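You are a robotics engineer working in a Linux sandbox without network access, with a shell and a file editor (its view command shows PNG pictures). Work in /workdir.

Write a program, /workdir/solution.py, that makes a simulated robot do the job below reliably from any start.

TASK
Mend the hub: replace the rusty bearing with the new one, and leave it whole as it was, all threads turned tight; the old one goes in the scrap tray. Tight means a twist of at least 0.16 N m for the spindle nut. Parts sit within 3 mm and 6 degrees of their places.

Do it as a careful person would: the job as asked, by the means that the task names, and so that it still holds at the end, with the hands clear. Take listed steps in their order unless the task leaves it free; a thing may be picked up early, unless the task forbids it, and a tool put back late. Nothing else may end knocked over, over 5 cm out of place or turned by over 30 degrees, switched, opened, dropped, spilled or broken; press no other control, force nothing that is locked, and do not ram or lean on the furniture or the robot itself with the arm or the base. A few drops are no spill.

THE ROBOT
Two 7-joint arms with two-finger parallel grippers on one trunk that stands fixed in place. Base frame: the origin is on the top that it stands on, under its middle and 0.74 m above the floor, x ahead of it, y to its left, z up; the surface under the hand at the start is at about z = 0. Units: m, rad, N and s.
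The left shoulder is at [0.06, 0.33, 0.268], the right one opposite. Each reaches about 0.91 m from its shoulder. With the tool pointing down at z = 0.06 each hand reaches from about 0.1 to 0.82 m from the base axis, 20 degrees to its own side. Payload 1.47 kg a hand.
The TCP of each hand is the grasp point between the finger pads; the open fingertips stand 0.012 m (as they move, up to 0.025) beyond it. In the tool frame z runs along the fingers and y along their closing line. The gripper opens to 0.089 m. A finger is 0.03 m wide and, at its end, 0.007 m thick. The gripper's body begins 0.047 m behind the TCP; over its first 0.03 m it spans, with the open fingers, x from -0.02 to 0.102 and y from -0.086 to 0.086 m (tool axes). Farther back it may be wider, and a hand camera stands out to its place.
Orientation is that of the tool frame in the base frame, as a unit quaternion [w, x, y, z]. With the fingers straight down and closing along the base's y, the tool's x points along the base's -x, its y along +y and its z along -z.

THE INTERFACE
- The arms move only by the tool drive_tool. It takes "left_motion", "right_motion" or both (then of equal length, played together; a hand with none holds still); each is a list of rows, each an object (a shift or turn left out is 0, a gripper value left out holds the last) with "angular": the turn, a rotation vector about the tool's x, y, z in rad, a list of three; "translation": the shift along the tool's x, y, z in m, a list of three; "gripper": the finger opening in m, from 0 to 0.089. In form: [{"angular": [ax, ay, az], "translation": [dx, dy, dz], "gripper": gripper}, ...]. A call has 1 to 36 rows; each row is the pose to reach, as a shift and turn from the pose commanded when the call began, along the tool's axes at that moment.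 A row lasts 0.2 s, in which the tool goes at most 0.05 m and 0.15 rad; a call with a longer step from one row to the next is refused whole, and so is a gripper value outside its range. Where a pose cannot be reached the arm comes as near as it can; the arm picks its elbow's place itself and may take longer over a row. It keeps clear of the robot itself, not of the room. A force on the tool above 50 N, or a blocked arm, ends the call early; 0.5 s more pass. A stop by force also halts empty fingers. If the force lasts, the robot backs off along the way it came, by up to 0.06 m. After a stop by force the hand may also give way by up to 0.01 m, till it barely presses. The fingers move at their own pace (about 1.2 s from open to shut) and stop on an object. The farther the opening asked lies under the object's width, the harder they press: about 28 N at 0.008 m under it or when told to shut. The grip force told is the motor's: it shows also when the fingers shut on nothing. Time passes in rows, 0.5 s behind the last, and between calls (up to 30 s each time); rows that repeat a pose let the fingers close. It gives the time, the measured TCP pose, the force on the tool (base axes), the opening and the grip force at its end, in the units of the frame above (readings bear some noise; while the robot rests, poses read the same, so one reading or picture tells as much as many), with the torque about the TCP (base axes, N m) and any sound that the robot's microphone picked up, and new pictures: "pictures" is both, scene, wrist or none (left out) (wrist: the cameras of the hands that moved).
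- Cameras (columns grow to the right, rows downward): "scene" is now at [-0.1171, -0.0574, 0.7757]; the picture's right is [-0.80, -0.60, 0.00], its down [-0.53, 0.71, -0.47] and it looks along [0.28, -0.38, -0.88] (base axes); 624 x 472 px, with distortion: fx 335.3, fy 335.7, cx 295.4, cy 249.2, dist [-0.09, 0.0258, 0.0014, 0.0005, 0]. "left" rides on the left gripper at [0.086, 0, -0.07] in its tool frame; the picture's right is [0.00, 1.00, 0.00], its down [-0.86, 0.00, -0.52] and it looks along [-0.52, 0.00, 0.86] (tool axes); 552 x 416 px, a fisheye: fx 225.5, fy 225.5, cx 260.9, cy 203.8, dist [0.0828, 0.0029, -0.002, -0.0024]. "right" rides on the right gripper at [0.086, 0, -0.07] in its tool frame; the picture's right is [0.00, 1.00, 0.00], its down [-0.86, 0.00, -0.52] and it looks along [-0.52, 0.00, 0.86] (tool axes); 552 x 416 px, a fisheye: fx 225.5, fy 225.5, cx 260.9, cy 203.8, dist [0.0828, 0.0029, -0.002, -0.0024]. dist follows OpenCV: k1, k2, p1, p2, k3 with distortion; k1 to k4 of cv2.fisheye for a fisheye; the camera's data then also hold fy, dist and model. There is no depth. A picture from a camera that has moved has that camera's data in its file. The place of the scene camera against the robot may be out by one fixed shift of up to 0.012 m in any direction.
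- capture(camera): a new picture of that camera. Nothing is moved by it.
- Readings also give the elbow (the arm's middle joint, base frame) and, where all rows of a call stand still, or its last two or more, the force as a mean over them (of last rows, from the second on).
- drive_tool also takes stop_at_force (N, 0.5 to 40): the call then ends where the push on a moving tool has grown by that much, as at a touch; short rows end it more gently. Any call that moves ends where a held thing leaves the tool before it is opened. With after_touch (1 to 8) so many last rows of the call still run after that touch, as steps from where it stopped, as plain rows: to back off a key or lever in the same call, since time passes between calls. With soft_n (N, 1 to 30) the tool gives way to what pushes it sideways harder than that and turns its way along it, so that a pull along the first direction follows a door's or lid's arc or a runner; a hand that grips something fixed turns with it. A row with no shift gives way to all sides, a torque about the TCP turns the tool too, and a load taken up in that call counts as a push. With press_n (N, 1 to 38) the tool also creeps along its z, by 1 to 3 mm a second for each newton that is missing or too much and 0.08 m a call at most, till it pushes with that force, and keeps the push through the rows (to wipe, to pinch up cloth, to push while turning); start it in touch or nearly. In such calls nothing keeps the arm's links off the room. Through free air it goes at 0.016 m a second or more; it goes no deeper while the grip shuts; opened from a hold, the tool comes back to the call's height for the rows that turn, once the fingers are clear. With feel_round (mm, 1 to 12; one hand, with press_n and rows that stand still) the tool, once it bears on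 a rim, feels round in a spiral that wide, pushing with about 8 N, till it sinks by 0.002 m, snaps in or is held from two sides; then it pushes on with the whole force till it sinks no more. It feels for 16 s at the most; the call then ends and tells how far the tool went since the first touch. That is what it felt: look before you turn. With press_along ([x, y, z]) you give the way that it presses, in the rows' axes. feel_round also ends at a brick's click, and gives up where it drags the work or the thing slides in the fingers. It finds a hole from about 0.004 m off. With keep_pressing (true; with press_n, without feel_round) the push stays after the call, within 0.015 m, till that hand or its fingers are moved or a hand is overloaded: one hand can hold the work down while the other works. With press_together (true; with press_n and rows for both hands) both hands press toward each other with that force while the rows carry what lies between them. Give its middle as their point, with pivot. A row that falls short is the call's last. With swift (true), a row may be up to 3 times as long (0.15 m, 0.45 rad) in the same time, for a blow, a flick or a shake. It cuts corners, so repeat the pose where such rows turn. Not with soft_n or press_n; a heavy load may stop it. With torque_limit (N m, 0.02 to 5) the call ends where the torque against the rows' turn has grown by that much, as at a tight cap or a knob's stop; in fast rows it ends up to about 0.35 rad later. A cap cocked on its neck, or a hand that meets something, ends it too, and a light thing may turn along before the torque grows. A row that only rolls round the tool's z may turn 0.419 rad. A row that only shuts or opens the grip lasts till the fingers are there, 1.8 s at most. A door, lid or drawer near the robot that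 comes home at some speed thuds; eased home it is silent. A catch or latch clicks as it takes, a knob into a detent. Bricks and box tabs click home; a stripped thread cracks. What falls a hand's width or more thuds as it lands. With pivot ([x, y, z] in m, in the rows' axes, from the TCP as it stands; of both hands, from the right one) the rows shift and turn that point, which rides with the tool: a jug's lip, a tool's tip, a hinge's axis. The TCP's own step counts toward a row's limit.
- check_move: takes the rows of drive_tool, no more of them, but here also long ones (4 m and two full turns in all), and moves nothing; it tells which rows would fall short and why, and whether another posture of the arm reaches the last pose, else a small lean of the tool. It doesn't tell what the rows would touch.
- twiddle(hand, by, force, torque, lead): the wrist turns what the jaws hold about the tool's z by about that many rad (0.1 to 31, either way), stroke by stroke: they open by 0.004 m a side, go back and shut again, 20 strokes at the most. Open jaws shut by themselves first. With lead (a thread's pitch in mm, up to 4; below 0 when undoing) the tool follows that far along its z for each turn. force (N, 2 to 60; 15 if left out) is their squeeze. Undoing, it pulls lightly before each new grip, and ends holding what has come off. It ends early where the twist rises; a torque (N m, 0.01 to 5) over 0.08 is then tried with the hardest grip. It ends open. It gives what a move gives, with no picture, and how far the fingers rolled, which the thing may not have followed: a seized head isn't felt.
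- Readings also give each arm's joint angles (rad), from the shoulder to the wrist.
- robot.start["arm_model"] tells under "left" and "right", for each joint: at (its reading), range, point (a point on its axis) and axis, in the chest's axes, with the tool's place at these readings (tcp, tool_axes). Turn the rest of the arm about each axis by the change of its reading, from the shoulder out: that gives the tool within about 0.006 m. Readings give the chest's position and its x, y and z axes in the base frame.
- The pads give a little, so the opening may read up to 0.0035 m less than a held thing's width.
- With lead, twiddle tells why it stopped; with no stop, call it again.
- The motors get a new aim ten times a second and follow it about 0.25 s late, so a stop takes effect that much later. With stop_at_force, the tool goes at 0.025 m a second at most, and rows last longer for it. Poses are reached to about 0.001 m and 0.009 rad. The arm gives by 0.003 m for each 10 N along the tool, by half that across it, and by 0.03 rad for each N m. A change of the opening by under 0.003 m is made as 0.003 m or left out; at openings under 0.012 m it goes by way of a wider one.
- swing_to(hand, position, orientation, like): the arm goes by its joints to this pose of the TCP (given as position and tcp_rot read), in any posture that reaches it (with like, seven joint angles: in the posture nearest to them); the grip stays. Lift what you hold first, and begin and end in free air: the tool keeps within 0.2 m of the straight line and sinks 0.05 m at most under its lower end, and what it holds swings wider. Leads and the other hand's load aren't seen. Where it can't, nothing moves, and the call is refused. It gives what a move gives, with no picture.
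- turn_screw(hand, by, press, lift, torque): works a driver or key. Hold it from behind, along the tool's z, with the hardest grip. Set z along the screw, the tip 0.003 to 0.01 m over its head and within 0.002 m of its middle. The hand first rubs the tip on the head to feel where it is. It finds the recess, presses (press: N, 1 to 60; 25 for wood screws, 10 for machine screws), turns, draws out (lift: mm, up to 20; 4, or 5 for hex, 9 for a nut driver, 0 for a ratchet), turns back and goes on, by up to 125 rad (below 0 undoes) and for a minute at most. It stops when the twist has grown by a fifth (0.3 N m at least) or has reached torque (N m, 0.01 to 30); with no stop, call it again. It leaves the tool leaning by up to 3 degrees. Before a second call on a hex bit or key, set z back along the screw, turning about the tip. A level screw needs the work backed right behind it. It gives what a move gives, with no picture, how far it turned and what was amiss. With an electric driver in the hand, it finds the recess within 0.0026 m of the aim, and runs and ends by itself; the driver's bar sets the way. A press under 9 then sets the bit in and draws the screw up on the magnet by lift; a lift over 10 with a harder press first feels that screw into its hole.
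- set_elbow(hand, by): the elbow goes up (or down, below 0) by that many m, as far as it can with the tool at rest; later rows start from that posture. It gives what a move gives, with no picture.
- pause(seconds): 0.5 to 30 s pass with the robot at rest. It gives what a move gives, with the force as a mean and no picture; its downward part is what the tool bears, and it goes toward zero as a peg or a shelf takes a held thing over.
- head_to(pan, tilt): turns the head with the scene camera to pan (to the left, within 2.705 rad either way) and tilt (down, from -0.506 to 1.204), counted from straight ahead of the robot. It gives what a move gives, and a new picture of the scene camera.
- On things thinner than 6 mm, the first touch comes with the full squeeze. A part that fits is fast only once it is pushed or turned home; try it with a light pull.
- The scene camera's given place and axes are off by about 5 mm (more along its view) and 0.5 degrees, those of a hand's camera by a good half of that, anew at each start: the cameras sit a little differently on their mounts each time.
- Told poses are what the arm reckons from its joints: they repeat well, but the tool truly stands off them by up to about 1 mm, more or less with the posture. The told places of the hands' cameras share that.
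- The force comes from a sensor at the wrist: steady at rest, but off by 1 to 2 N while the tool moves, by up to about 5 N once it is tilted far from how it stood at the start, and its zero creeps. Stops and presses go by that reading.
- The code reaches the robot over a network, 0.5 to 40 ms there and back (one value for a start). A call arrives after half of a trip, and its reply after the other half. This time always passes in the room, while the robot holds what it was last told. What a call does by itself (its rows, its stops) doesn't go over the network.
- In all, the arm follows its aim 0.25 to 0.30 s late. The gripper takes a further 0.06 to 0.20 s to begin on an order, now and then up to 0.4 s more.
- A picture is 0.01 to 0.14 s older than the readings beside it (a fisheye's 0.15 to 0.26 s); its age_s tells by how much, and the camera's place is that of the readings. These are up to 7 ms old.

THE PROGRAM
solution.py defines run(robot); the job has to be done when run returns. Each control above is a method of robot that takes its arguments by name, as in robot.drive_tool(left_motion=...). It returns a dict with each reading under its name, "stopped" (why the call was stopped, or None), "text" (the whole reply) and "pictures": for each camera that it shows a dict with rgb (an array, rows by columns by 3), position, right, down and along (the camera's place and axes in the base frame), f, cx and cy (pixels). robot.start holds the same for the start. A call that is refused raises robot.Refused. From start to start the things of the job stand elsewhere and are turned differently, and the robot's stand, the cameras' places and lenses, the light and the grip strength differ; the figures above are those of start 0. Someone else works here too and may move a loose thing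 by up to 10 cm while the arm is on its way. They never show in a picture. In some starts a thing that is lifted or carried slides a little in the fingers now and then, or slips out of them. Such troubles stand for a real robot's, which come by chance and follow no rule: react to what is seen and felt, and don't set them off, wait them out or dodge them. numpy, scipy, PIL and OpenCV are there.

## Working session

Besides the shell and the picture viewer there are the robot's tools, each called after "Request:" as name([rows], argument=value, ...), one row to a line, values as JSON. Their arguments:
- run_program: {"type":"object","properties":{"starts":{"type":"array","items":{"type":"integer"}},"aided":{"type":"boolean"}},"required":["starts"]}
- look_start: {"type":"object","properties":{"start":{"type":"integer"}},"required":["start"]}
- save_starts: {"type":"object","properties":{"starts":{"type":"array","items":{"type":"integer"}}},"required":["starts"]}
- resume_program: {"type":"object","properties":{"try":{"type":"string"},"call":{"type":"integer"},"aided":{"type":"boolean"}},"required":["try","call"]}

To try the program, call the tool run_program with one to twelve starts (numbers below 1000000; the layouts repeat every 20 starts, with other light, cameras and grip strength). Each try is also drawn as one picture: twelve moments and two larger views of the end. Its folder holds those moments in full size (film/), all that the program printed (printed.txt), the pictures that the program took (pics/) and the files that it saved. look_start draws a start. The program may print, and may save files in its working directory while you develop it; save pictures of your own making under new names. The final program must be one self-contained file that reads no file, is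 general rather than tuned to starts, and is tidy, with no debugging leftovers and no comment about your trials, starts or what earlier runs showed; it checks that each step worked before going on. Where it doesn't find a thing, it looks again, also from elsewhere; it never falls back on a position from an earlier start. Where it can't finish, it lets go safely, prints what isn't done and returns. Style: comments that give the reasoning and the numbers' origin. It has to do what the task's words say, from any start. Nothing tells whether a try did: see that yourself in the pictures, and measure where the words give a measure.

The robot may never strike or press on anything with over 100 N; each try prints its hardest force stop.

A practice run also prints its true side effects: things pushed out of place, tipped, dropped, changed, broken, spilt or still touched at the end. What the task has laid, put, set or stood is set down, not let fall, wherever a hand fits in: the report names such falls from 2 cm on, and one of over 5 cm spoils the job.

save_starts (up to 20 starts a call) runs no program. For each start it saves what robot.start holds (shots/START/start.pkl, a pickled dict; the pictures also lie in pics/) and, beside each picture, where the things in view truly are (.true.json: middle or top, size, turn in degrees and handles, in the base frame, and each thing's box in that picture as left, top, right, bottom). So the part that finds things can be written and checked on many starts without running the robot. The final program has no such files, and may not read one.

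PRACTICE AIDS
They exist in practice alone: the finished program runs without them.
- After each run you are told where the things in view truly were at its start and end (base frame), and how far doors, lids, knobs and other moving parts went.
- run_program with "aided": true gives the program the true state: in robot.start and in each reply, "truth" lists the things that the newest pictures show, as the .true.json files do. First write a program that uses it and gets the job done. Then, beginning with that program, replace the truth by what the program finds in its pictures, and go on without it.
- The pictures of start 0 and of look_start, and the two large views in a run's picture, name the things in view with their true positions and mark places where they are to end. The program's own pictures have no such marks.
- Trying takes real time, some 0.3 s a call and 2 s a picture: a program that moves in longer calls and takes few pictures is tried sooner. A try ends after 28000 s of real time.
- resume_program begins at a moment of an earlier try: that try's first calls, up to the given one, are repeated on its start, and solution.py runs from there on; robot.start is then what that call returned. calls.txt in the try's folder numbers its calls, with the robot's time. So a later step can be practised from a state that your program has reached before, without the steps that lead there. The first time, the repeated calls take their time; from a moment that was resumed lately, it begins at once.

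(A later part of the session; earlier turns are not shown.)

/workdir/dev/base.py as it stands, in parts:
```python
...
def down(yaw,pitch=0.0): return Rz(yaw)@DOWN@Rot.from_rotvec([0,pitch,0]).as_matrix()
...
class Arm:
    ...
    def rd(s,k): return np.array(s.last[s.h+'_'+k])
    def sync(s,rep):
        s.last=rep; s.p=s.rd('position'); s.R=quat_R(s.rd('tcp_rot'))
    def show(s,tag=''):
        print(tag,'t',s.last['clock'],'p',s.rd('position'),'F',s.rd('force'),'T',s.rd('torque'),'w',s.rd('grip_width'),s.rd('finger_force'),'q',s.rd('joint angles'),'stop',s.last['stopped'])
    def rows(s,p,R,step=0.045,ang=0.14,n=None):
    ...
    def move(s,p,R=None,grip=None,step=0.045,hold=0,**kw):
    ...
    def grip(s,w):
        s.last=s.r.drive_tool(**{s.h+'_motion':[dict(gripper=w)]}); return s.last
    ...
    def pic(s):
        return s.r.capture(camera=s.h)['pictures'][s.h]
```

Request:
run_program(starts=[0], aided=true)

```text
start 0: the program ran to its end; ended at 24 s after 24 calls; force stops 0; side effects: none; picture: runs/002_start0/film.png
truly, at the start (base frame, m): new bearing middle [0.094, -0.178, 0.01], turned -148.0 degrees; alloy hub body middle [0.222, -0.155, 0.053], turned -90.0 degrees; grease cap middle [0.222, -0.155, 0.102], turned -90.0 degrees; scrap tray top [0.258, -0.426, 0.004], turned -82.0 degrees; trailer hub leaflet middle [0.538, -0.085, 0.133], turned -88.0 degrees; scrap tray middle [0.258, -0.426, 0.015], turned -82.0 degrees
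truly, at the end (base frame, m): new bearing middle [0.094, -0.178, 0.01], turned -148.0 degrees; alloy hub body middle [0.222, -0.155, 0.053], turned -90.0 degrees; grease cap middle [0.222, -0.155, 0.102], turned -90.0 degrees; scrap tray top [0.258, -0.426, 0.004], turned -82.0 degrees; scrap tray middle [0.258, -0.426, 0.015], turned -82.0 degrees; trailer hub leaflet middle [0.538, -0.085, 0.133], turned -88.0 degrees
[[-0.87758256  0.          0.47942554]
 [ 0.          1.          0.        ]
 [-0.47942554  0.         -0.87758256]]
 t 3.1 p [0.5106 0.044  0.2479] F [0.9 0.  0.4] T [ 0.    0.15 -0.01] w 0.0888 0.1 q [ 0.497 -0.042  0.147  2.178 -0.48   0.658 -2.164] stop None
 t 5.0 p [ 0.5103 -0.0449  0.2487] F [ 0.9 -0.1  0.4] T [0.   0.15 0.  ] w 0.0888 0.0 q [ 0.578  0.15   0.225  1.936 -0.564  0.775 -1.991] stop None
 t 6.1 p [ 0.5102 -0.1248  0.2487] F [0.7 0.2 0.6] T [-0.02  0.16 -0.03] w 0.0888 0.2 q [ 0.679  0.358  0.26   1.653 -0.621  0.913 -1.899] stop None
 t 7.4 p [ 0.5098 -0.2145  0.2478] F [ 0.7 -0.2  0.1] T [0.02 0.12 0.01] w 0.0888 0.1 q [ 0.826  0.644  0.265  1.22  -0.66   1.103 -1.871] stop None
 t 10.2 p [0.4713 0.0438 0.1791] F [0.8 0.  0.5] T [0.   0.15 0.  ] w 0.0888 0.0 q [ 0.483 -0.033  0.188  2.363 -0.658  0.499 -1.93 ] stop None
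 t 12.0 p [ 0.4713 -0.0448  0.1787] F [0.8 0.2 0.5] T [-0.04  0.15 -0.02] w 0.0888 0.0 q [ 0.571  0.164  0.267  2.112 -0.717  0.642 -1.777] stop None
 t 13.0 p [ 0.4715 -0.1255  0.1792] F [ 1.  -0.6  0.5] T [0.06 0.18 0.03] w 0.0888 0.0 q [ 0.728  0.36   0.241  1.836 -0.721  0.778 -1.717] stop None
 t 14.2 p [ 0.4713 -0.2148  0.1785] F [ 1.  -0.4  0.7] T [0.05 0.19 0.01] w 0.0888 0.0 q [ 0.848  0.616  0.257  1.447 -0.728  0.956 -1.707] stop None
 t 22.1 p [ 0.2224 -0.1554  0.3009] F [-0.2 -0.1  0. ] T [ 0.01 -0.03  0.  ] w 0.0888 0.0 q [-0.414 -1.248  0.632  2.443  0.614  1.824  2.332] stop None
 t 24.1 p [ 0.222  -0.1547  0.1704] F [ 0.1 -0.1  0. ] T [0.01 0.01 0.01] w 0.0888 0.0 q [-0.309 -1.377  0.909  2.775  0.883  1.609  2.321] stop None
taken
[{'name': 'new bearing', 'centre': [0.094, -0.178, 0.01], 'size': [0.053, 0.053, 0.02], 'yaw': -148.0, 'tilt': 0, 'foot_top_z': [0.0, 0.02]}, {'name': 'alloy hub body', 'centre': [0.222, -0.155, 0.053], 'size': [0.128, 0.128, 0.066], 'yaw': -90.0, 'tilt': 0, 'foot_top_z': [0.02, 0.086]}, {'name': 'grease cap', 'centre': [0.222, -0.155, 0.102], 'size': [0.056, 0.056, 0.056], 'yaw': -90.0, 'tilt': 0, 'foot_top_z': [0.074, 0.13]}, {'name': 'scrap tray', 'top': [0.258, -0.426, 0.004], 'size': [0.116, 0.116], 'yaw': -82.0}, {'name': 'scrap tray', 'centre': [0.258, -0.426, 0.015], 'size': [0.13, 0.13, 0.03], 'yaw': -82.0, 'tilt': 0, 'foot_top_z': [0.0, 0.03]}, {'name': 'trailer hub leaflet', 'centre': [0.538, -0.085, 0.133], 'size': [0.42, 0.193, 0.265], 'yaw': -88.0, 'tilt': 0, 'foot_top_z': [0.0, 0.265]}]
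```

```bash
cd /workdir; ls -R runs | head -60; cat runs/002_start0/calls.txt | head -30; cat > dev/mont.py <<'E'
import sys,cv2,numpy as np
# usage: mont.py out cols scale [crop x0,y0,x1,y1] files...
out,cols,sc=sys.argv[1],int(sys.argv[2]),float(sys.argv[3]); fs=sys.argv[4:]
crop=None
if ',' in fs[0]: crop=[int(v) for v in fs[0].split(',')]; fs=fs[1:]
ims=[]
for f in fs:
    m=cv2.imread(f)
    if crop: m=m[crop[1]:crop[3],crop[0]:crop[2]]
    m=cv2.resize(m,None,fx=sc,fy=sc,interpolation=cv2.INTER_CUBIC if sc>1 else cv2.INTER_AREA)
    p=f.split('/'); cv2.putText(m,(p[-3] if len(p)>2 else '')+' '+p[-1][:-4],(3,14),0,0.45,(0,255,255),1)
    ims.append(m)
h=max(m.shape[0] for m in ims); w=max(m.shape[1] for m in ims)
ims=[np.pad(m,((0,h-m.shape[0]),(0,w-m.shape[1]),(0,0))) for m in ims]
while len(ims)%cols: ims.append(ims[0]*0)
cv2.imwrite(out,np.vstack([np.hstack(ims[i:i+cols]) for i in range(0,len(ims),cols)]))
E
```

```text
runs:
002_start0

runs/002_start0:
calls.txt
film
film.png
pics
printed.txt
solution.py

runs/002_start0/film:
00_0s.png
01_6s.png
02_6s.png
03_12s.png
04_12s.png
05_19s.png
06_19s.png
07_24s.png
08_24s.png
09_24s.png
10_24s.png
11_24s.png

runs/002_start0/pics:
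000_left.json
000_left.png
000_right.json
000_right.png
000_scene.json
000_scene.png
003_left.json
003_left.png
005_left.json
005_left.png
008_left.json
008_left.png
010_left.json
010_left.png
012_left.json
012_left.png
015_left.json
015_left.png
017_left.json
017_left.png
019_left.json
019_left.png
024_right.json
024_right.png
027_right.json
027_right.png
028_scene.json
028_scene.png
1 1.4 s drive_tool
2 3.1 s drive_tool
3 3.1 s capture
4 5.0 s drive_tool
5 5.0 s capture
6 6.1 s drive_tool
7 6.1 s capture
8 7.4 s drive_tool
9 7.4 s capture
10 10.2 s drive_tool
11 10.2 s capture
12 12.0 s drive_tool
13 12.0 s capture
14 13.0 s drive_tool
15 13.0 s capture
16 14.2 s drive_tool
17 14.2 s capture
18 17.0 s drive_tool
19 18.9 s drive_tool
20 22.1 s drive_tool
21 22.1 s capture
22 24.1 s drive_tool
23 24.1 s capture
24 24.1 s capture
```

```bash
cd /workdir; python3 - <<'E'
import cv2,numpy as np,glob
fs=sorted(glob.glob('runs/002_start0/pics/*_left.png'))[1:]
ims=[cv2.resize(cv2.imread(f)[::-1,::-1][60:],None,fx=1.5,fy=1.5,interpolation=cv2.INTER_CUBIC) for f in fs]
cv2.imwrite('pics/leaf1.png',np.vstack([np.hstack(ims[0:2]),np.hstack(ims[2:4])]))
cv2.imwrite('pics/leaf2.png',np.vstack([np.hstack(ims[4:6]),np.hstack(ims[6:8])]))
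E
python3 dev/mont.py pics/m.png 2 1.5 runs/002_start0/pics/02*_right.png
```

```text
(no output)
```

View /workdir/pics/leaf1.png

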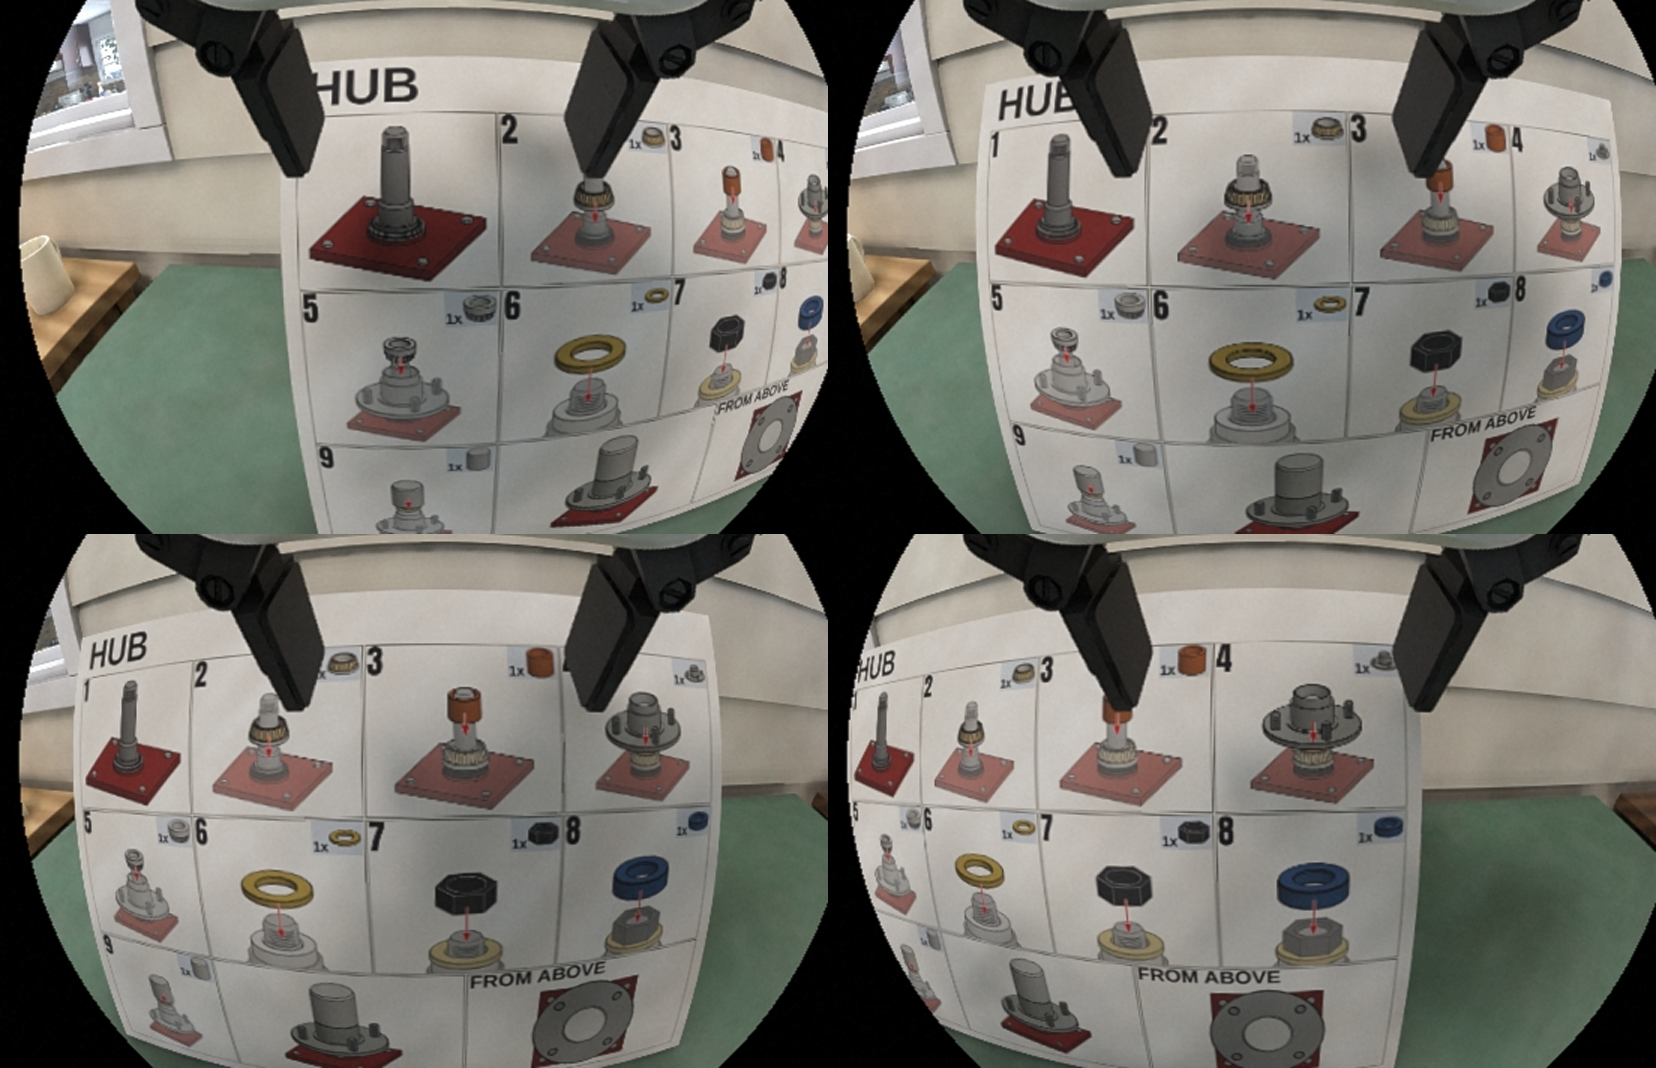

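View /workdir/pics/leaf2.png

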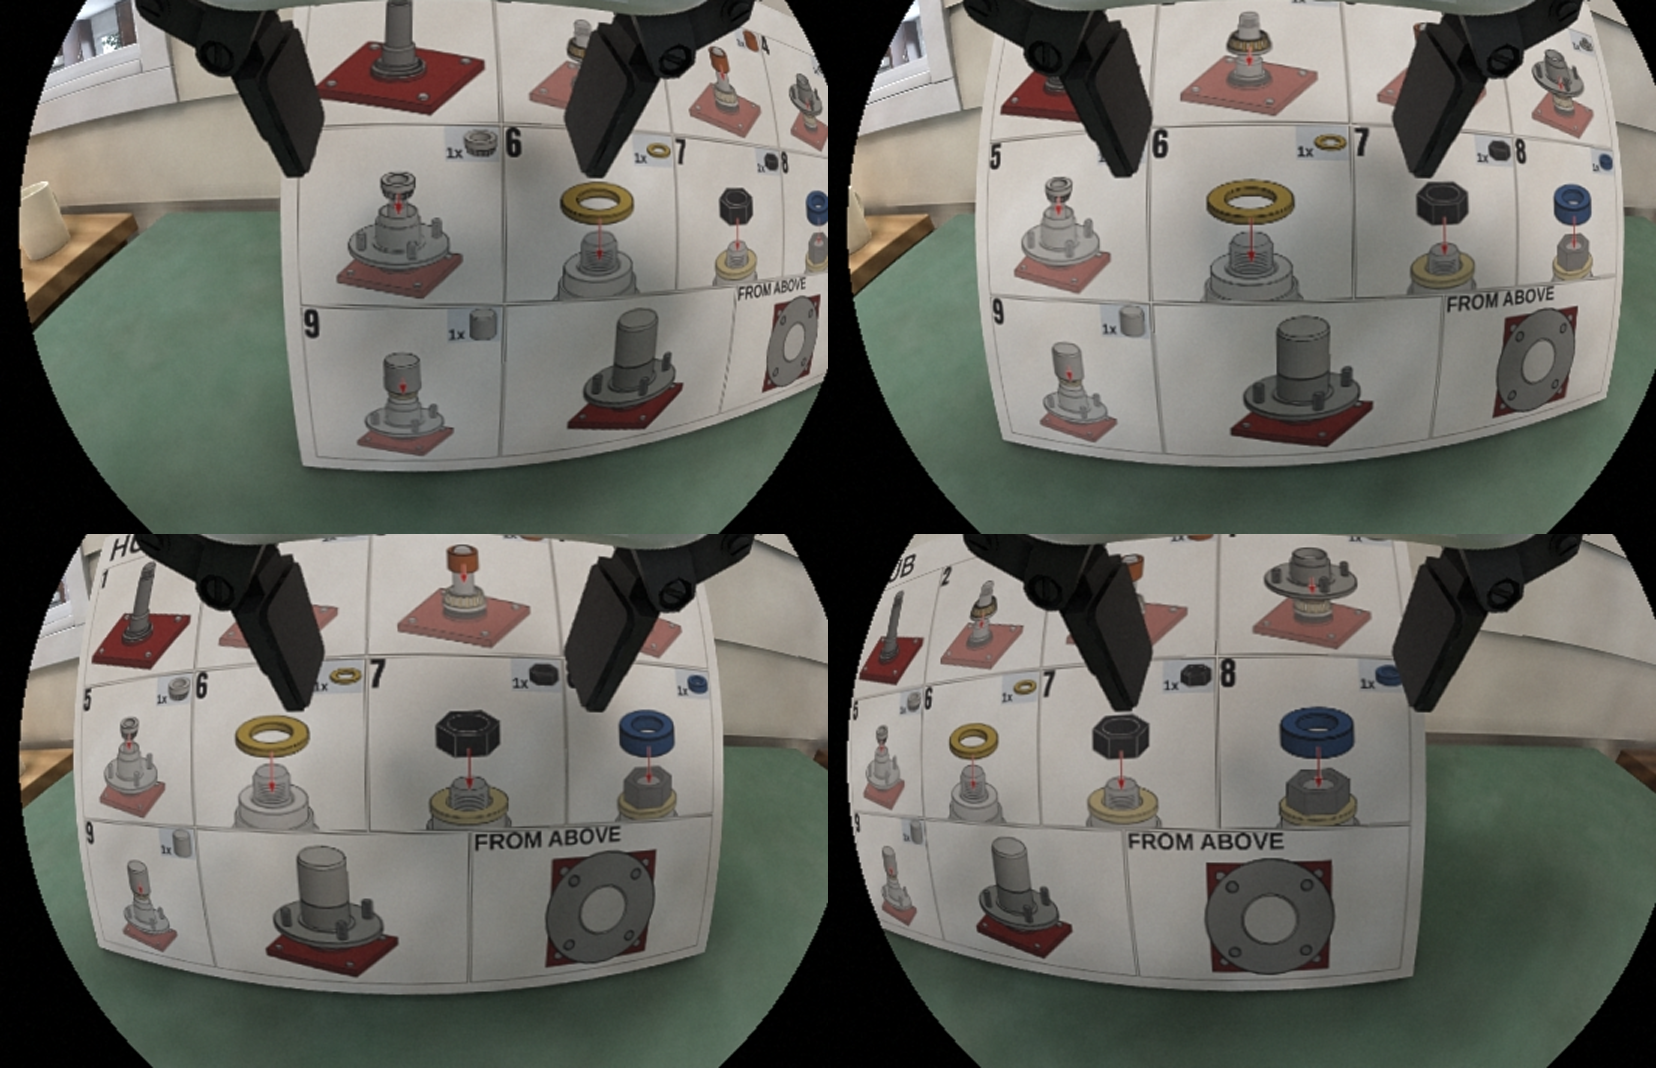

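View /workdir/pics/m.png

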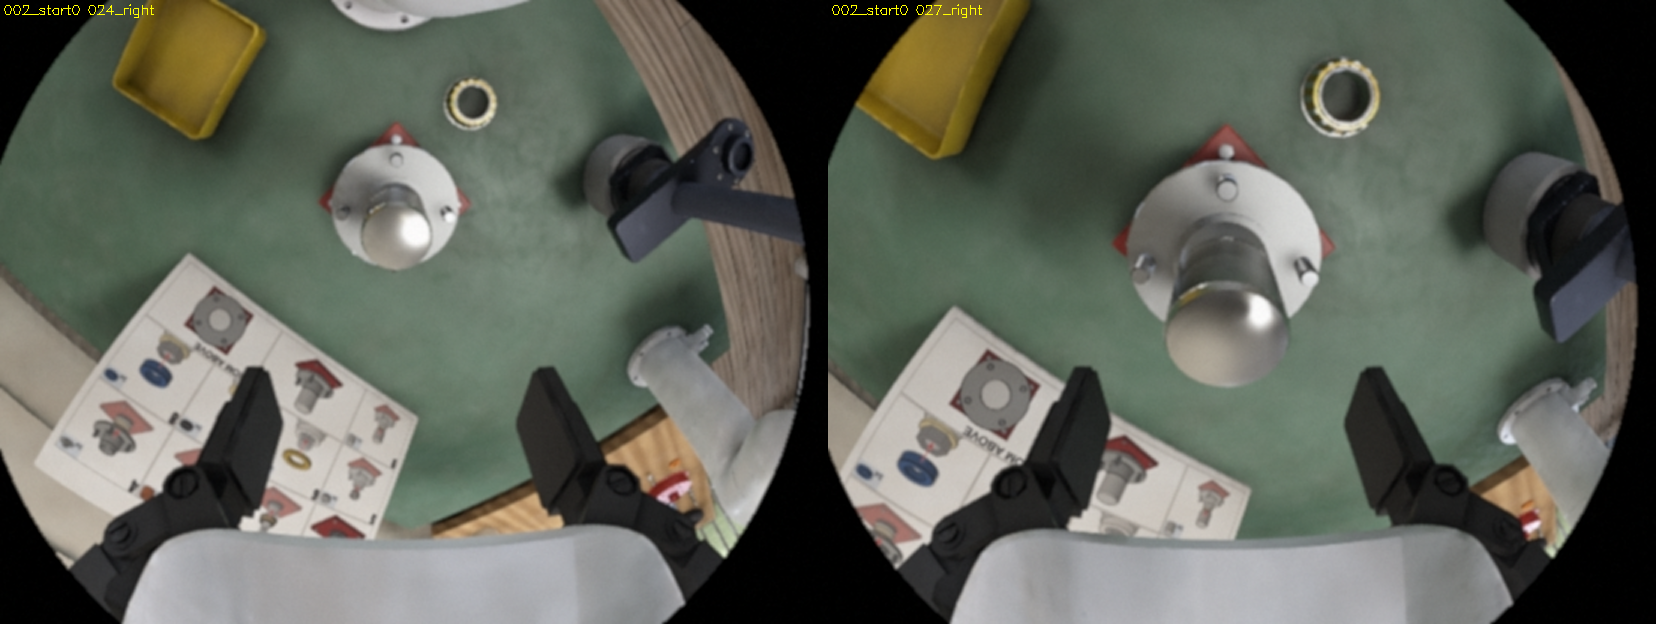

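```bash
cd /workdir; cat >> dev/base.py <<'E'

def truth(rep):
    for t in rep.get('truth') or []:
        if 'centre' in t and 'leaflet' not in t['name']: print('   TRUE',t['name'],t['centre'],t['size'],t['yaw'],t['tilt'],t['foot_top_z'],{k:v for k,v in t.items() if k not in('name','centre','size','yaw','tilt','foot_top_z','box')})
def extra(rep):
    known=('clock','left_','right_','chest','head')
    print('   TEXT',[l for l in rep['text'].split('\n') if not l.startswith(known)])
E
cat > dev/e2.py <<'E'
def run(robot):
    L=Arm(robot,'left')
    H=np.array([0.222,-0.155,0])
    R=down(-1.0)
    L.move([0.30,-0.05,0.33],R)
    L.move(H+[0,0,0.25]); L.show()
    L.move(H+[0,0,0.16]); L.show(); L.pic()
    L.move(H+[0,0,0.11],stop_at_force=8); L.show(); extra(L.last)
    L.grip(0.045); L.show(); extra(L.last); L.pic()
    for k in range(1,9):
        L.move(H+[0,0,0.11+0.002*k],hold=1); L.show(); extra(L.last)
    L.move(H+[0,0,0.19],step=0.02); L.show(); L.pic()
    P=np.array([0.2,0.1,0])
    L.move(P+[0,0,0.19]); L.move(P+[0,0,0.045]); L.move(P+[0,0,0.025],stop_at_force=4); L.show(); extra(L.last)
    L.grip(0.089); L.move(P+[0,0,0.2]); L.move(H+[0,0,0.2]); L.pic()
    L.move(H+[0,0,0.145]); truth(robot.capture(camera='left'))
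    R2=down(-1.0,0.6)
    L.move(H+[0,0,0.15]+0.03*R[:,0],R2); L.show(); truth(robot.capture(camera='left'))
    L.move(H+[0,0,0.2],R)
E
cat dev/base.py dev/e2.py > solution.py
```

```text
(no output)
```

Request:
run_program(starts=[0], aided=true)

```text
start 0: the program ran to its end; ended at 34 s after 29 calls; force stops 0; side effects: none; picture: runs/003_start0/film.png
truly, at the start (base frame, m): new bearing middle [0.094, -0.178, 0.01], turned -148.0 degrees; alloy hub body middle [0.222, -0.155, 0.053], turned -90.0 degrees; grease cap middle [0.222, -0.155, 0.102], turned -90.0 degrees; scrap tray top [0.258, -0.426, 0.004], turned -82.0 degrees; trailer hub leaflet middle [0.538, -0.085, 0.133], turned -88.0 degrees; scrap tray middle [0.258, -0.426, 0.015], turned -82.0 degrees
truly, at the end (base frame, m): new bearing middle [0.094, -0.178, 0.01], turned -148.0 degrees; alloy hub body middle [0.222, -0.155, 0.053], turned -90.0 degrees; small outer bearing middle [0.222, -0.155, 0.085], turned -90.0 degrees; thick spindle washer middle [0.222, -0.155, 0.098], turned -90.0 degrees; spindle nut middle [0.222, -0.155, 0.108], turned -90.0 degrees; blue nut retainer middle [0.222, -0.155, 0.111], turned -90.0 degrees; grease cap middle [0.199, 0.1, 0.028], turned -90.0 degrees; scrap tray top [0.258, -0.426, 0.004], turned -82.0 degrees; scrap tray middle [0.258, -0.426, 0.015], turned -82.0 degrees; trailer hub leaflet middle [0.538, -0.085, 0.133], turned -88.0 degrees
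-0.6] T [ 0.    0.03 -0.02] w 0.0552 26.7 q [ 0.086  0.913  1.44   1.948 -0.974  1.244 -2.257] stop None
   TEXT ["left joints allow a turn about the tool's z of: [0.873, -5.76]"]
 t 19.4 p [ 0.222  -0.1553  0.1906] F [-0.1  0.3 -0.6] T [-0.03 -0.01  0.  ] w 0.0552 26.5 q [ 0.052  0.859  1.557  1.873 -0.881  1.367 -2.299] stop None
 t 23.8 p [0.1998 0.0993 0.037 ] F [ 0.1 -0.2  0.3] T [0.02 0.04 0.01] w 0.0552 26.8 q [-0.883  1.14   1.665  2.831 -1.342  1.192 -2.22 ] stop stopped in row 1 (left hand): the force on the tool changed by as much as was asked; the commanded pose now lies on the row's line, as far along as the tool got
   TEXT ["left joints allow a turn about the tool's z of: [0.873, -5.934]", "stopped in row 1 (left hand): the force on the tool changed by as much as was asked; the commanded pose now lies on the row's line, as far along as the tool got"]
   TRUE new bearing [0.094, -0.178, 0.01] [0.053, 0.053, 0.02] -148.0 0 [0.0, 0.02] {}
   TRUE alloy hub body [0.222, -0.155, 0.053] [0.128, 0.128, 0.066] -90.0 0 [0.02, 0.086] {}
   TRUE small outer bearing [0.222, -0.155, 0.085] [0.043, 0.043, 0.022] -90.0 0 [0.074, 0.096] {}
   TRUE thick spindle washer [0.222, -0.155, 0.098] [0.046, 0.046, 0.005] -90.0 0 [0.096, 0.101] {}
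   TRUE spindle nut [0.222, -0.155, 0.108] [0.032, 0.037, 0.014] -90.0 0 [0.101, 0.115] {}
   TRUE blue nut retainer [0.222, -0.155, 0.111] [0.043, 0.043, 0.013] -90.0 0 [0.104, 0.117] {}
   TRUE grease cap [0.199, 0.1, 0.028] [0.056, 0.056, 0.056] -90.0 0 [0.0, 0.057] {}
   TRUE scrap tray [0.258, -0.426, 0.015] [0.13, 0.13, 0.03] -82.0 0 [0.0, 0.03] {}
 t 32.5 p [ 0.2064 -0.1293  0.1505] F [ 0.4 -0.5 -0.2] T [0.1  0.06 0.01] w 0.0888 0.0 q [ 0.454  1.038  1.246  1.372 -0.595  1.864 -2.433] stop None
   TRUE new bearing [0.094, -0.178, 0.01] [0.053, 0.053, 0.02] -148.0 0 [0.0, 0.02] {}
   TRUE alloy hub body [0.222, -0.155, 0.053] [0.128, 0.128, 0.066] -90.0 0 [0.02, 0.086] {}
   TRUE small outer bearing [0.222, -0.155, 0.085] [0.043, 0.043, 0.022] -90.0 0 [0.074, 0.096] {}
   TRUE thick spindle washer [0.222, -0.155, 0.098] [0.046, 0.046, 0.005] -90.0 0 [0.096, 0.101] {}
   TRUE spindle nut [0.222, -0.155, 0.108] [0.032, 0.037, 0.014] -90.0 0 [0.101, 0.115] {}
   TRUE blue nut retainer [0.222, -0.155, 0.111] [0.043, 0.043, 0.013] -90.0 0 [0.104, 0.117] {}
   TRUE grease cap [0.199, 0.1, 0.028] [0.056, 0.056, 0.056] -90.0 0 [0.0, 0.057] {}
   TRUE scrap tray [0.258, -0.426, 0.015] [0.13, 0.13, 0.03] -82.0 0 [0.0, 0.03] {}
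```

```bash
cd /workdir; ls runs; cut -c1-200 runs/003_start0/printed.txt | grep -v TEXT | head -20; python3 dev/mont.py pics/m.png 3 1.2 $(ls runs/003_start0/pics/*_left.png | tail -n +2)
```

```text
002_start0
003_start0
 t 5.0 p [ 0.2217 -0.1552  0.25  ] F [-0.1 -0.2 -0.2] T [ 0.02 -0.02  0.  ] w 0.0888 0.0 q [ 0.052  0.798  1.63   1.763 -0.798  1.485 -2.34 ] stop None
 t 6.2 p [ 0.2218 -0.1553  0.1596] F [0.1 0.  0.2] T [0.   0.01 0.  ] w 0.0888 0.0 q [ 0.065  0.89   1.508  1.913 -0.929  1.314 -2.274] stop None
 t 8.7 p [ 0.222  -0.1558  0.1103] F [ 0.1  0.  -0.1] T [0.   0.01 0.  ] w 0.0888 0.0 q [ 0.099  0.93   1.41   1.958 -1.002  1.222 -2.244] stop None
 t 10.3 p [ 0.2222 -0.1557  0.1104] F [0.9 0.4 0.4] T [ 0.02 -0.01  0.01] w 0.0552 26.3 q [ 0.099  0.93   1.41   1.958 -1.002  1.222 -2.244] stop None
 t 11.3 p [ 0.2221 -0.1553  0.1104] F [ 0.  -0.2 -5. ] T [-0.02 -0.01  0.  ] w 0.0552 26.4 q [ 0.098  0.93   1.41   1.96  -1.002  1.22  -2.244] stop None
 t 12.2 p [ 0.2216 -0.1554  0.1116] F [ 0.8 -0.1 -7. ] T [-0.04 -0.01  0.  ] w 0.0552 26.6 q [ 0.098  0.929  1.414  1.96  -1.     1.222 -2.243] stop None
 t 13.2 p [ 0.2222 -0.1552  0.1138] F [ 1.2 -0.5 -7.4] T [-0.04  0.01  0.  ] w 0.0552 26.5 q [ 0.094  0.925  1.417  1.958 -0.995  1.225 -2.246] stop None
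 t 14.2 p [ 0.2224 -0.1555  0.1148] F [ 1.1 -1.8 -9.5] T [-0.05  0.03  0.01] w 0.0552 26.7 q [ 0.094  0.925  1.419  1.957 -0.993  1.227 -2.248] stop None
 t 15.1 p [ 0.2224 -0.1555  0.1148] F [  0.9  -3.1 -13.4] T [-0.14  0.01  0.03] w 0.0552 26.2 q [ 0.094  0.925  1.419  1.957 -0.993  1.227 -2.248] stop None
 t 16.1 p [ 0.2224 -0.1558  0.1222] F [ 0.2  0.1 -0.8] T [-0.02  0.03 -0.01] w 0.0552 26.5 q [ 0.089  0.918  1.433  1.95  -0.981  1.239 -2.253] stop None
 t 17.1 p [ 0.2222 -0.1556  0.1241] F [ 0.1  0.1 -0.8] T [-0.02  0.01  0.  ] w 0.0552 26.5 q [ 0.087  0.915  1.436  1.95  -0.977  1.243 -2.255] stop None
 t 18.1 p [ 0.2221 -0.1552  0.126 ] F [ 0.1  0.  -0.6] T [ 0.    0.03 -0.02] w 0.0552 26.7 q [ 0.086  0.913  1.44   1.948 -0.974  1.244 -2.257] stop None
 t 19.4 p [ 0.222  -0.1553  0.1906] F [-0.1  0.3 -0.6] T [-0.03 -0.01  0.  ] w 0.0552 26.5 q [ 0.052  0.859  1.557  1.873 -0.881  1.367 -2.299] stop None
 t 23.8 p [0.1998 0.0993 0.037 ] F [ 0.1 -0.2  0.3] T [0.02 0.04 0.01] w 0.0552 26.8 q [-0.883  1.14   1.665  2.831 -1.342  1.192 -2.22 ] stop stopped in row 1 (left hand): the force on the tool chang
   TRUE new bearing [0.094, -0.178, 0.01] [0.053, 0.053, 0.02] -148.0 0 [0.0, 0.02] {}
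   TRUE alloy hub body [0.222, -0.155, 0.053] [0.128, 0.128, 0.066] -90.0 0 [0.02, 0.086] {}
   TRUE small outer bearing [0.222, -0.155, 0.085] [0.043, 0.043, 0.022] -90.0 0 [0.074, 0.096] {}
   TRUE thick spindle washer [0.222, -0.155, 0.098] [0.046, 0.046, 0.005] -90.0 0 [0.096, 0.101] {}
   TRUE spindle nut [0.222, -0.155, 0.108] [0.032, 0.037, 0.014] -90.0 0 [0.101, 0.115] {}
   TRUE blue nut retainer [0.222, -0.155, 0.111] [0.043, 0.043, 0.013] -90.0 0 [0.104, 0.117] {}
```

View /workdir/pics/m.png

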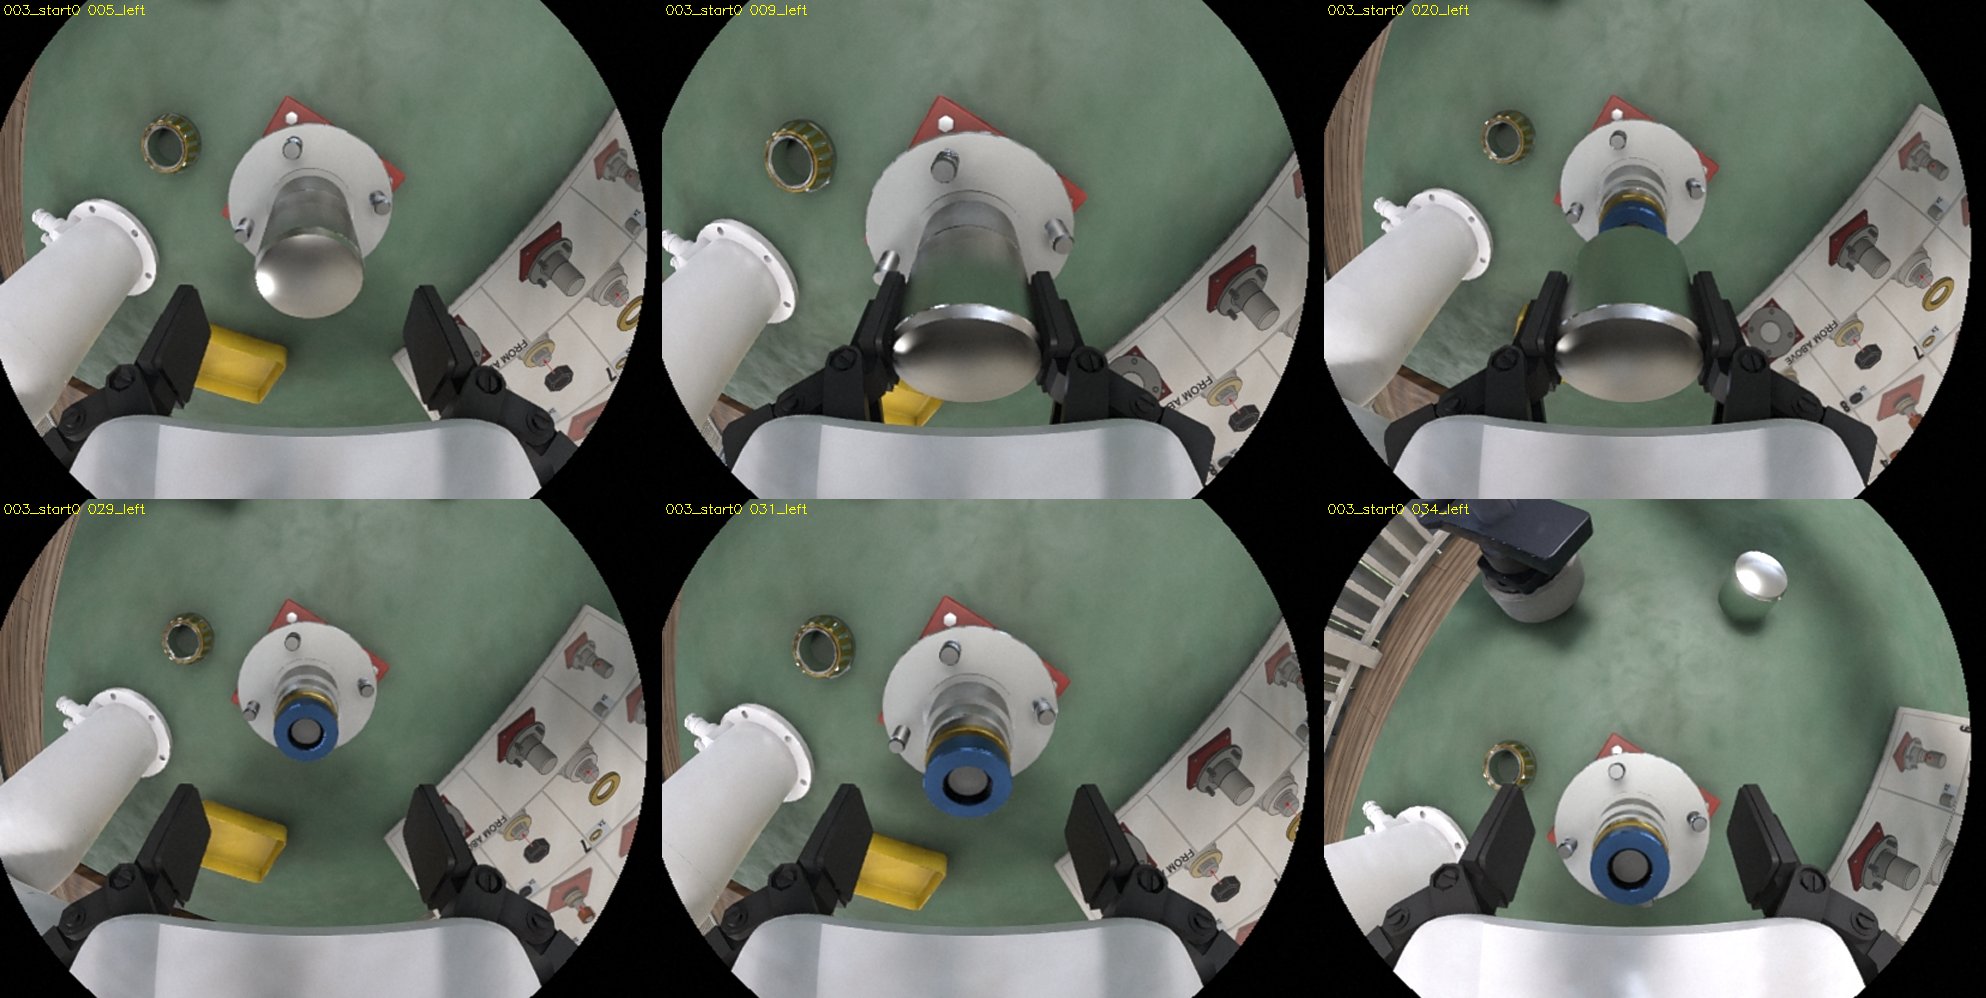

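View /workdir/runs/003_start0/film.png

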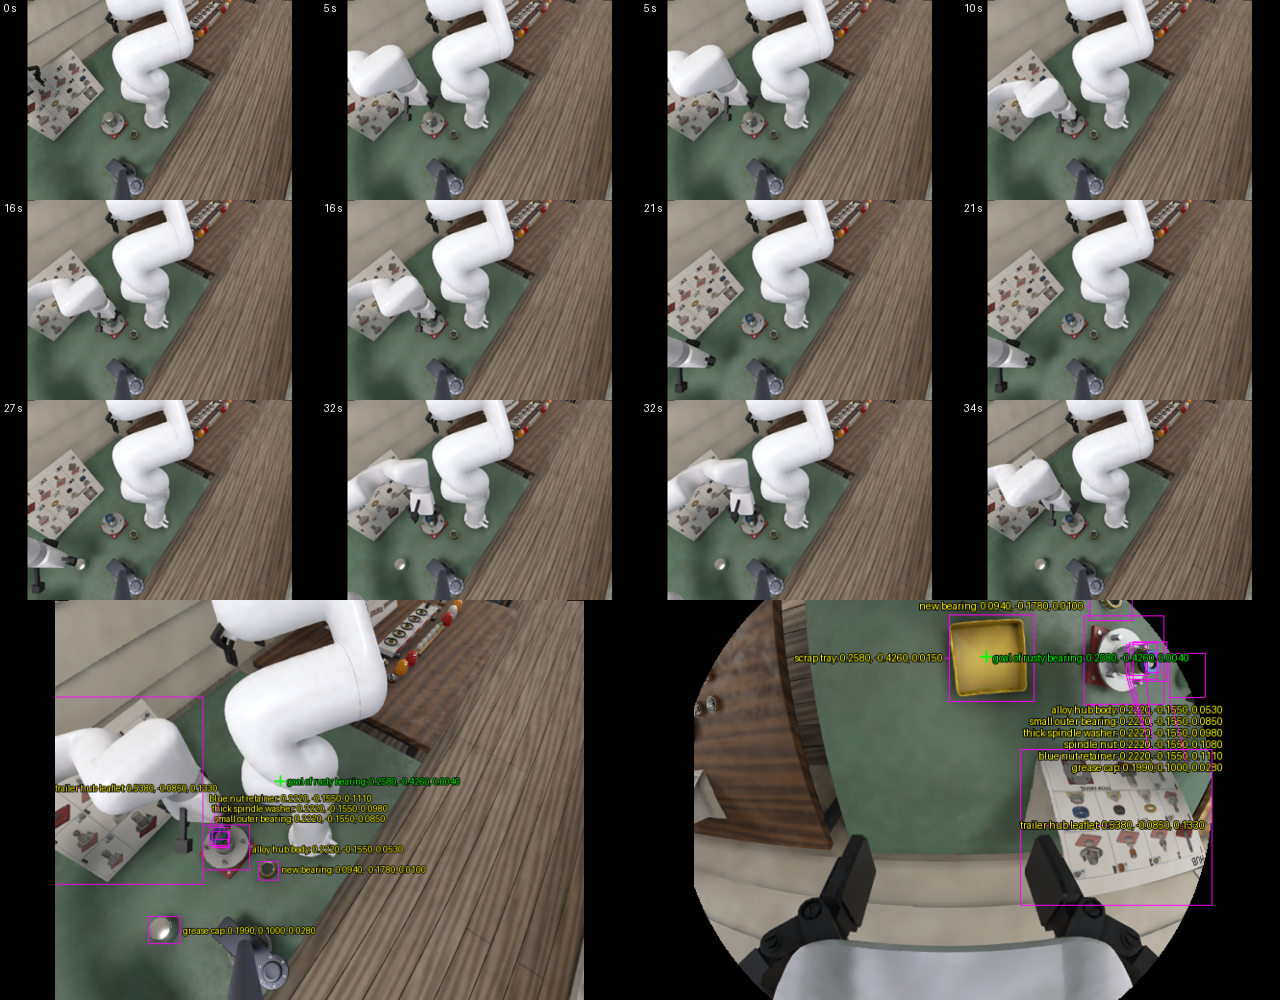

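```bash
cd /workdir; python3 - <<'E'
s=open('dev/base.py').read()
s=s.replace("""'q',s.rd('joint angles'),'stop',s.last['stopped'])""","""'stop',(s.last['stopped'] or '')[:90])""")
s=s.replace("""print('   TEXT',[l for l in rep['text'].split('\\n') if not l.startswith(known)])""","""t=[l for l in rep['text'].split('\\n') if not l.startswith(known) and 'joints allow' not in l]
    if t: print('   TEXT',t)""")
s=s.replace("def truth(rep):\n    for t in rep.get('truth') or []:\n        if 'centre' in t and 'leaflet' not in t['name']:","def truth(rep,only=''):\n    for t in rep.get('truth') or []:\n        if 'centre' in t and 'leaflet' not in t['name'] and only in t['name']:")
open('dev/base.py','w').write(s)
E
cat > dev/e3.py <<'E'
def tip(w): return 0.012+np.sqrt(0.055**2-(0.035465-(0.089-w)/2)**2)-0.042039
def run(robot):
    L=Arm(robot,'left')
    H=np.array([0.222,-0.155,0])
    R=down(-1.0)
    P=np.array([0.28,0.0,0])
    L.move(P+[0,0,0.2],R)
    for w in (0.089,0.07,0.055,0.043,0.032):
        L.move(P+[0,0,0.035],grip=w,hold=3); L.move(P+[0,0,0.0],step=0.001,stop_at_force=3); L.show('tip %.3f %.4f'%(w,tip(w)))
    L.move(P+[0,0,0.2],grip=0.06); L.move(H+[0,0,0.2])
    L.move(H+[0,0,0.1285],hold=2); L.grip(0.034); L.show('retainer'); L.pic()
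    for k in range(1,6):
        L.move(H+[0,0,0.1285+0.003*k],hold=1); L.show(); extra(L.last)
    L.move(H+[0,0,0.18]); truth(robot.capture(camera='left'),'nut')
    P=np.array([0.28,0.06,0])
    L.move(P+[0,0,0.19]); L.move(P+[0,0,0.035]); L.move(P+[0,0,0.015],stop_at_force=4); L.show(); extra(L.last)
    L.grip(0.06); L.move(P+[0,0,0.06]); L.pic(); L.move(P+[0,0,0.2]); L.move(H+[0,0,0.2]); 
    L.move(H+[0,0,0.14]); L.pic()
    L.move(H+[0,0,0.14],down(-np.pi/2)); L.pic()
    L.move(H+[0,0,0.1275],grip=0.05,hold=3); L.grip(0.024); L.show('nut'); L.pic()
    L.move(H+[0,0,0.1275],down(-np.pi/2+0.3),hold=2); L.show(); extra(L.last)
    truth(robot.capture(camera='left'),'nut')
    L.move(H+[0,0,0.1275],down(-np.pi/2+0.6),hold=2); L.show(); extra(L.last)
    truth(robot.capture(camera='left'),'nut')
    for k in range(5):
        L.sync(robot.twiddle(hand='left',by=-6.28,force=20,lead=-1.5)); L.show('tw'); extra(L.last)
        truth(robot.capture(camera='left'),'nut')
        if L.rd('finger_force')>3: break
E
cat dev/base.py dev/e3.py > solution.py
```

```text
(no output)
```

Request:
resume_program(try="003_start0", call=29, aided=true)

```text
start 0: the program ran to its end; ended at 241 s after 52 calls; force stops 0; side effects: th nut is still touched; picture: runs/004_start0/film.png
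truly, at the start (base frame, m): new bearing middle [0.094, -0.178, 0.01], turned -148.0 degrees; alloy hub body middle [0.222, -0.155, 0.053], turned -90.0 degrees; grease cap middle [0.222, -0.155, 0.102], turned -90.0 degrees; scrap tray top [0.258, -0.426, 0.004], turned -82.0 degrees; trailer hub leaflet middle [0.538, -0.085, 0.133], turned -88.0 degrees; scrap tray middle [0.258, -0.426, 0.015], turned -82.0 degrees
truly, at the end (base frame, m): new bearing middle [0.094, -0.178, 0.01], turned -148.0 degrees; alloy hub body middle [0.222, -0.155, 0.053], turned -90.0 degrees; small outer bearing middle [0.222, -0.155, 0.085], turned -90.0 degrees; thick spindle washer middle [0.222, -0.155, 0.098], turned -90.0 degrees; spindle nut middle [0.223, -0.155, 0.121], turned 82.0 degrees; blue nut retainer middle [0.281, 0.06, 0.007], turned -90.0 degrees; grease cap middle [0.199, 0.1, 0.028], turned -90.0 degrees; scrap tray top [0.258, -0.426, 0.004], turned -82.0 degrees; scrap tray middle [0.258, -0.426, 0.015], turned -82.0 degrees; trailer hub leaflet middle [0.538, -0.085, 0.133], turned -88.0 degrees
as asked; the commanded pose now lies on the row's line, as far along as the tool got"]
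nut t 88.0 p [ 0.2223 -0.1552  0.1282] F [-1.   0.6  0.3] T [-0.04  0.01 -0.01] w 0.0367 28.2 stop 
 t 89.6 p [ 0.2223 -0.1551  0.1283] F [-0.3  0.8  3. ] T [ 0.02  0.   -0.18] w 0.0367 27.7 stop 
   TRUE spindle nut [0.222, -0.155, 0.108] [0.032, 0.037, 0.014] -73.0 0 [0.101, 0.115] {}
   TRUE blue nut retainer [0.281, 0.06, 0.007] [0.043, 0.043, 0.013] -90.0 0 [0.0, 0.013] {}
 t 91.2 p [ 0.2223 -0.1551  0.1284] F [0.2 1.2 2.9] T [ 0.03  0.07 -0.03] w 0.0367 28.1 stop 
   TRUE spindle nut [0.222, -0.155, 0.108] [0.032, 0.037, 0.014] -56.0 0 [0.101, 0.115] {}
   TRUE blue nut retainer [0.281, 0.06, 0.007] [0.043, 0.043, 0.013] -90.0 0 [0.0, 0.013] {}
tw t 116.5 p [ 0.2222 -0.1552  0.1302] F [-0.2  0.  -0.2] T [ 0.   -0.02  0.  ] w 0.0548 0.2 stop 
   TEXT ['fingers rolled: -6.283', 'strokes: 3']
   TRUE spindle nut [0.222, -0.155, 0.11] [0.032, 0.037, 0.014] -56.0 0 [0.103, 0.117] {}
   TRUE blue nut retainer [0.281, 0.06, 0.007] [0.043, 0.043, 0.013] -90.0 0 [0.0, 0.013] {}
tw t 154.5 p [ 0.2223 -0.1547  0.1319] F [ 0.1 -0.1 -0.1] T [0.03 0.02 0.  ] w 0.0548 0.1 stop 
   TEXT ['fingers rolled: -6.283', 'strokes: 4']
   TRUE spindle nut [0.222, -0.155, 0.112] [0.032, 0.037, 0.014] -56.0 0 [0.105, 0.119] {}
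   TRUE blue nut retainer [0.281, 0.06, 0.007] [0.043, 0.043, 0.013] -90.0 0 [0.0, 0.013] {}
tw t 193.5 p [ 0.2223 -0.1547  0.1334] F [ 0.1 -0.1  0. ] T [0.01 0.04 0.  ] w 0.0548 0.0 stop 
   TEXT ['fingers rolled: -6.283', 'strokes: 4']
   TRUE spindle nut [0.222, -0.155, 0.113] [0.032, 0.037, 0.014] -57.0 0 [0.106, 0.12] {}
   TRUE blue nut retainer [0.281, 0.06, 0.007] [0.043, 0.043, 0.013] -90.0 0 [0.0, 0.013] {}
tw t 232.1 p [ 0.2225 -0.1543  0.1353] F [-0.2 -0.1 -0.4] T [ 0.03 -0.03  0.  ] w 0.0548 0.1 stop 
   TEXT ['fingers rolled: -6.283', 'strokes: 4']
   TRUE spindle nut [0.222, -0.155, 0.115] [0.032, 0.037, 0.014] -58.0 0 [0.108, 0.122] {}
   TRUE blue nut retainer [0.281, 0.06, 0.007] [0.043, 0.043, 0.013] -90.0 0 [0.0, 0.013] {}
tw t 241.0 p [ 0.2227 -0.1548  0.1408] F [ 0.  -0.1 -1.1] T [ 0.02  0.02 -0.01] w 0.0367 28.1 stop it has come off its thread and is still held
   TEXT ['fingers rolled: -2.443', 'strokes: 2', 'stopped: it has come off its thread and is still held']
   TRUE spindle nut [0.223, -0.155, 0.121] [0.032, 0.037, 0.014] 82.0 2 [0.113, 0.128] {}
   TRUE blue nut retainer [0.281, 0.06, 0.007] [0.043, 0.043, 0.013] -90.0 0 [0.0, 0.013] {}
```

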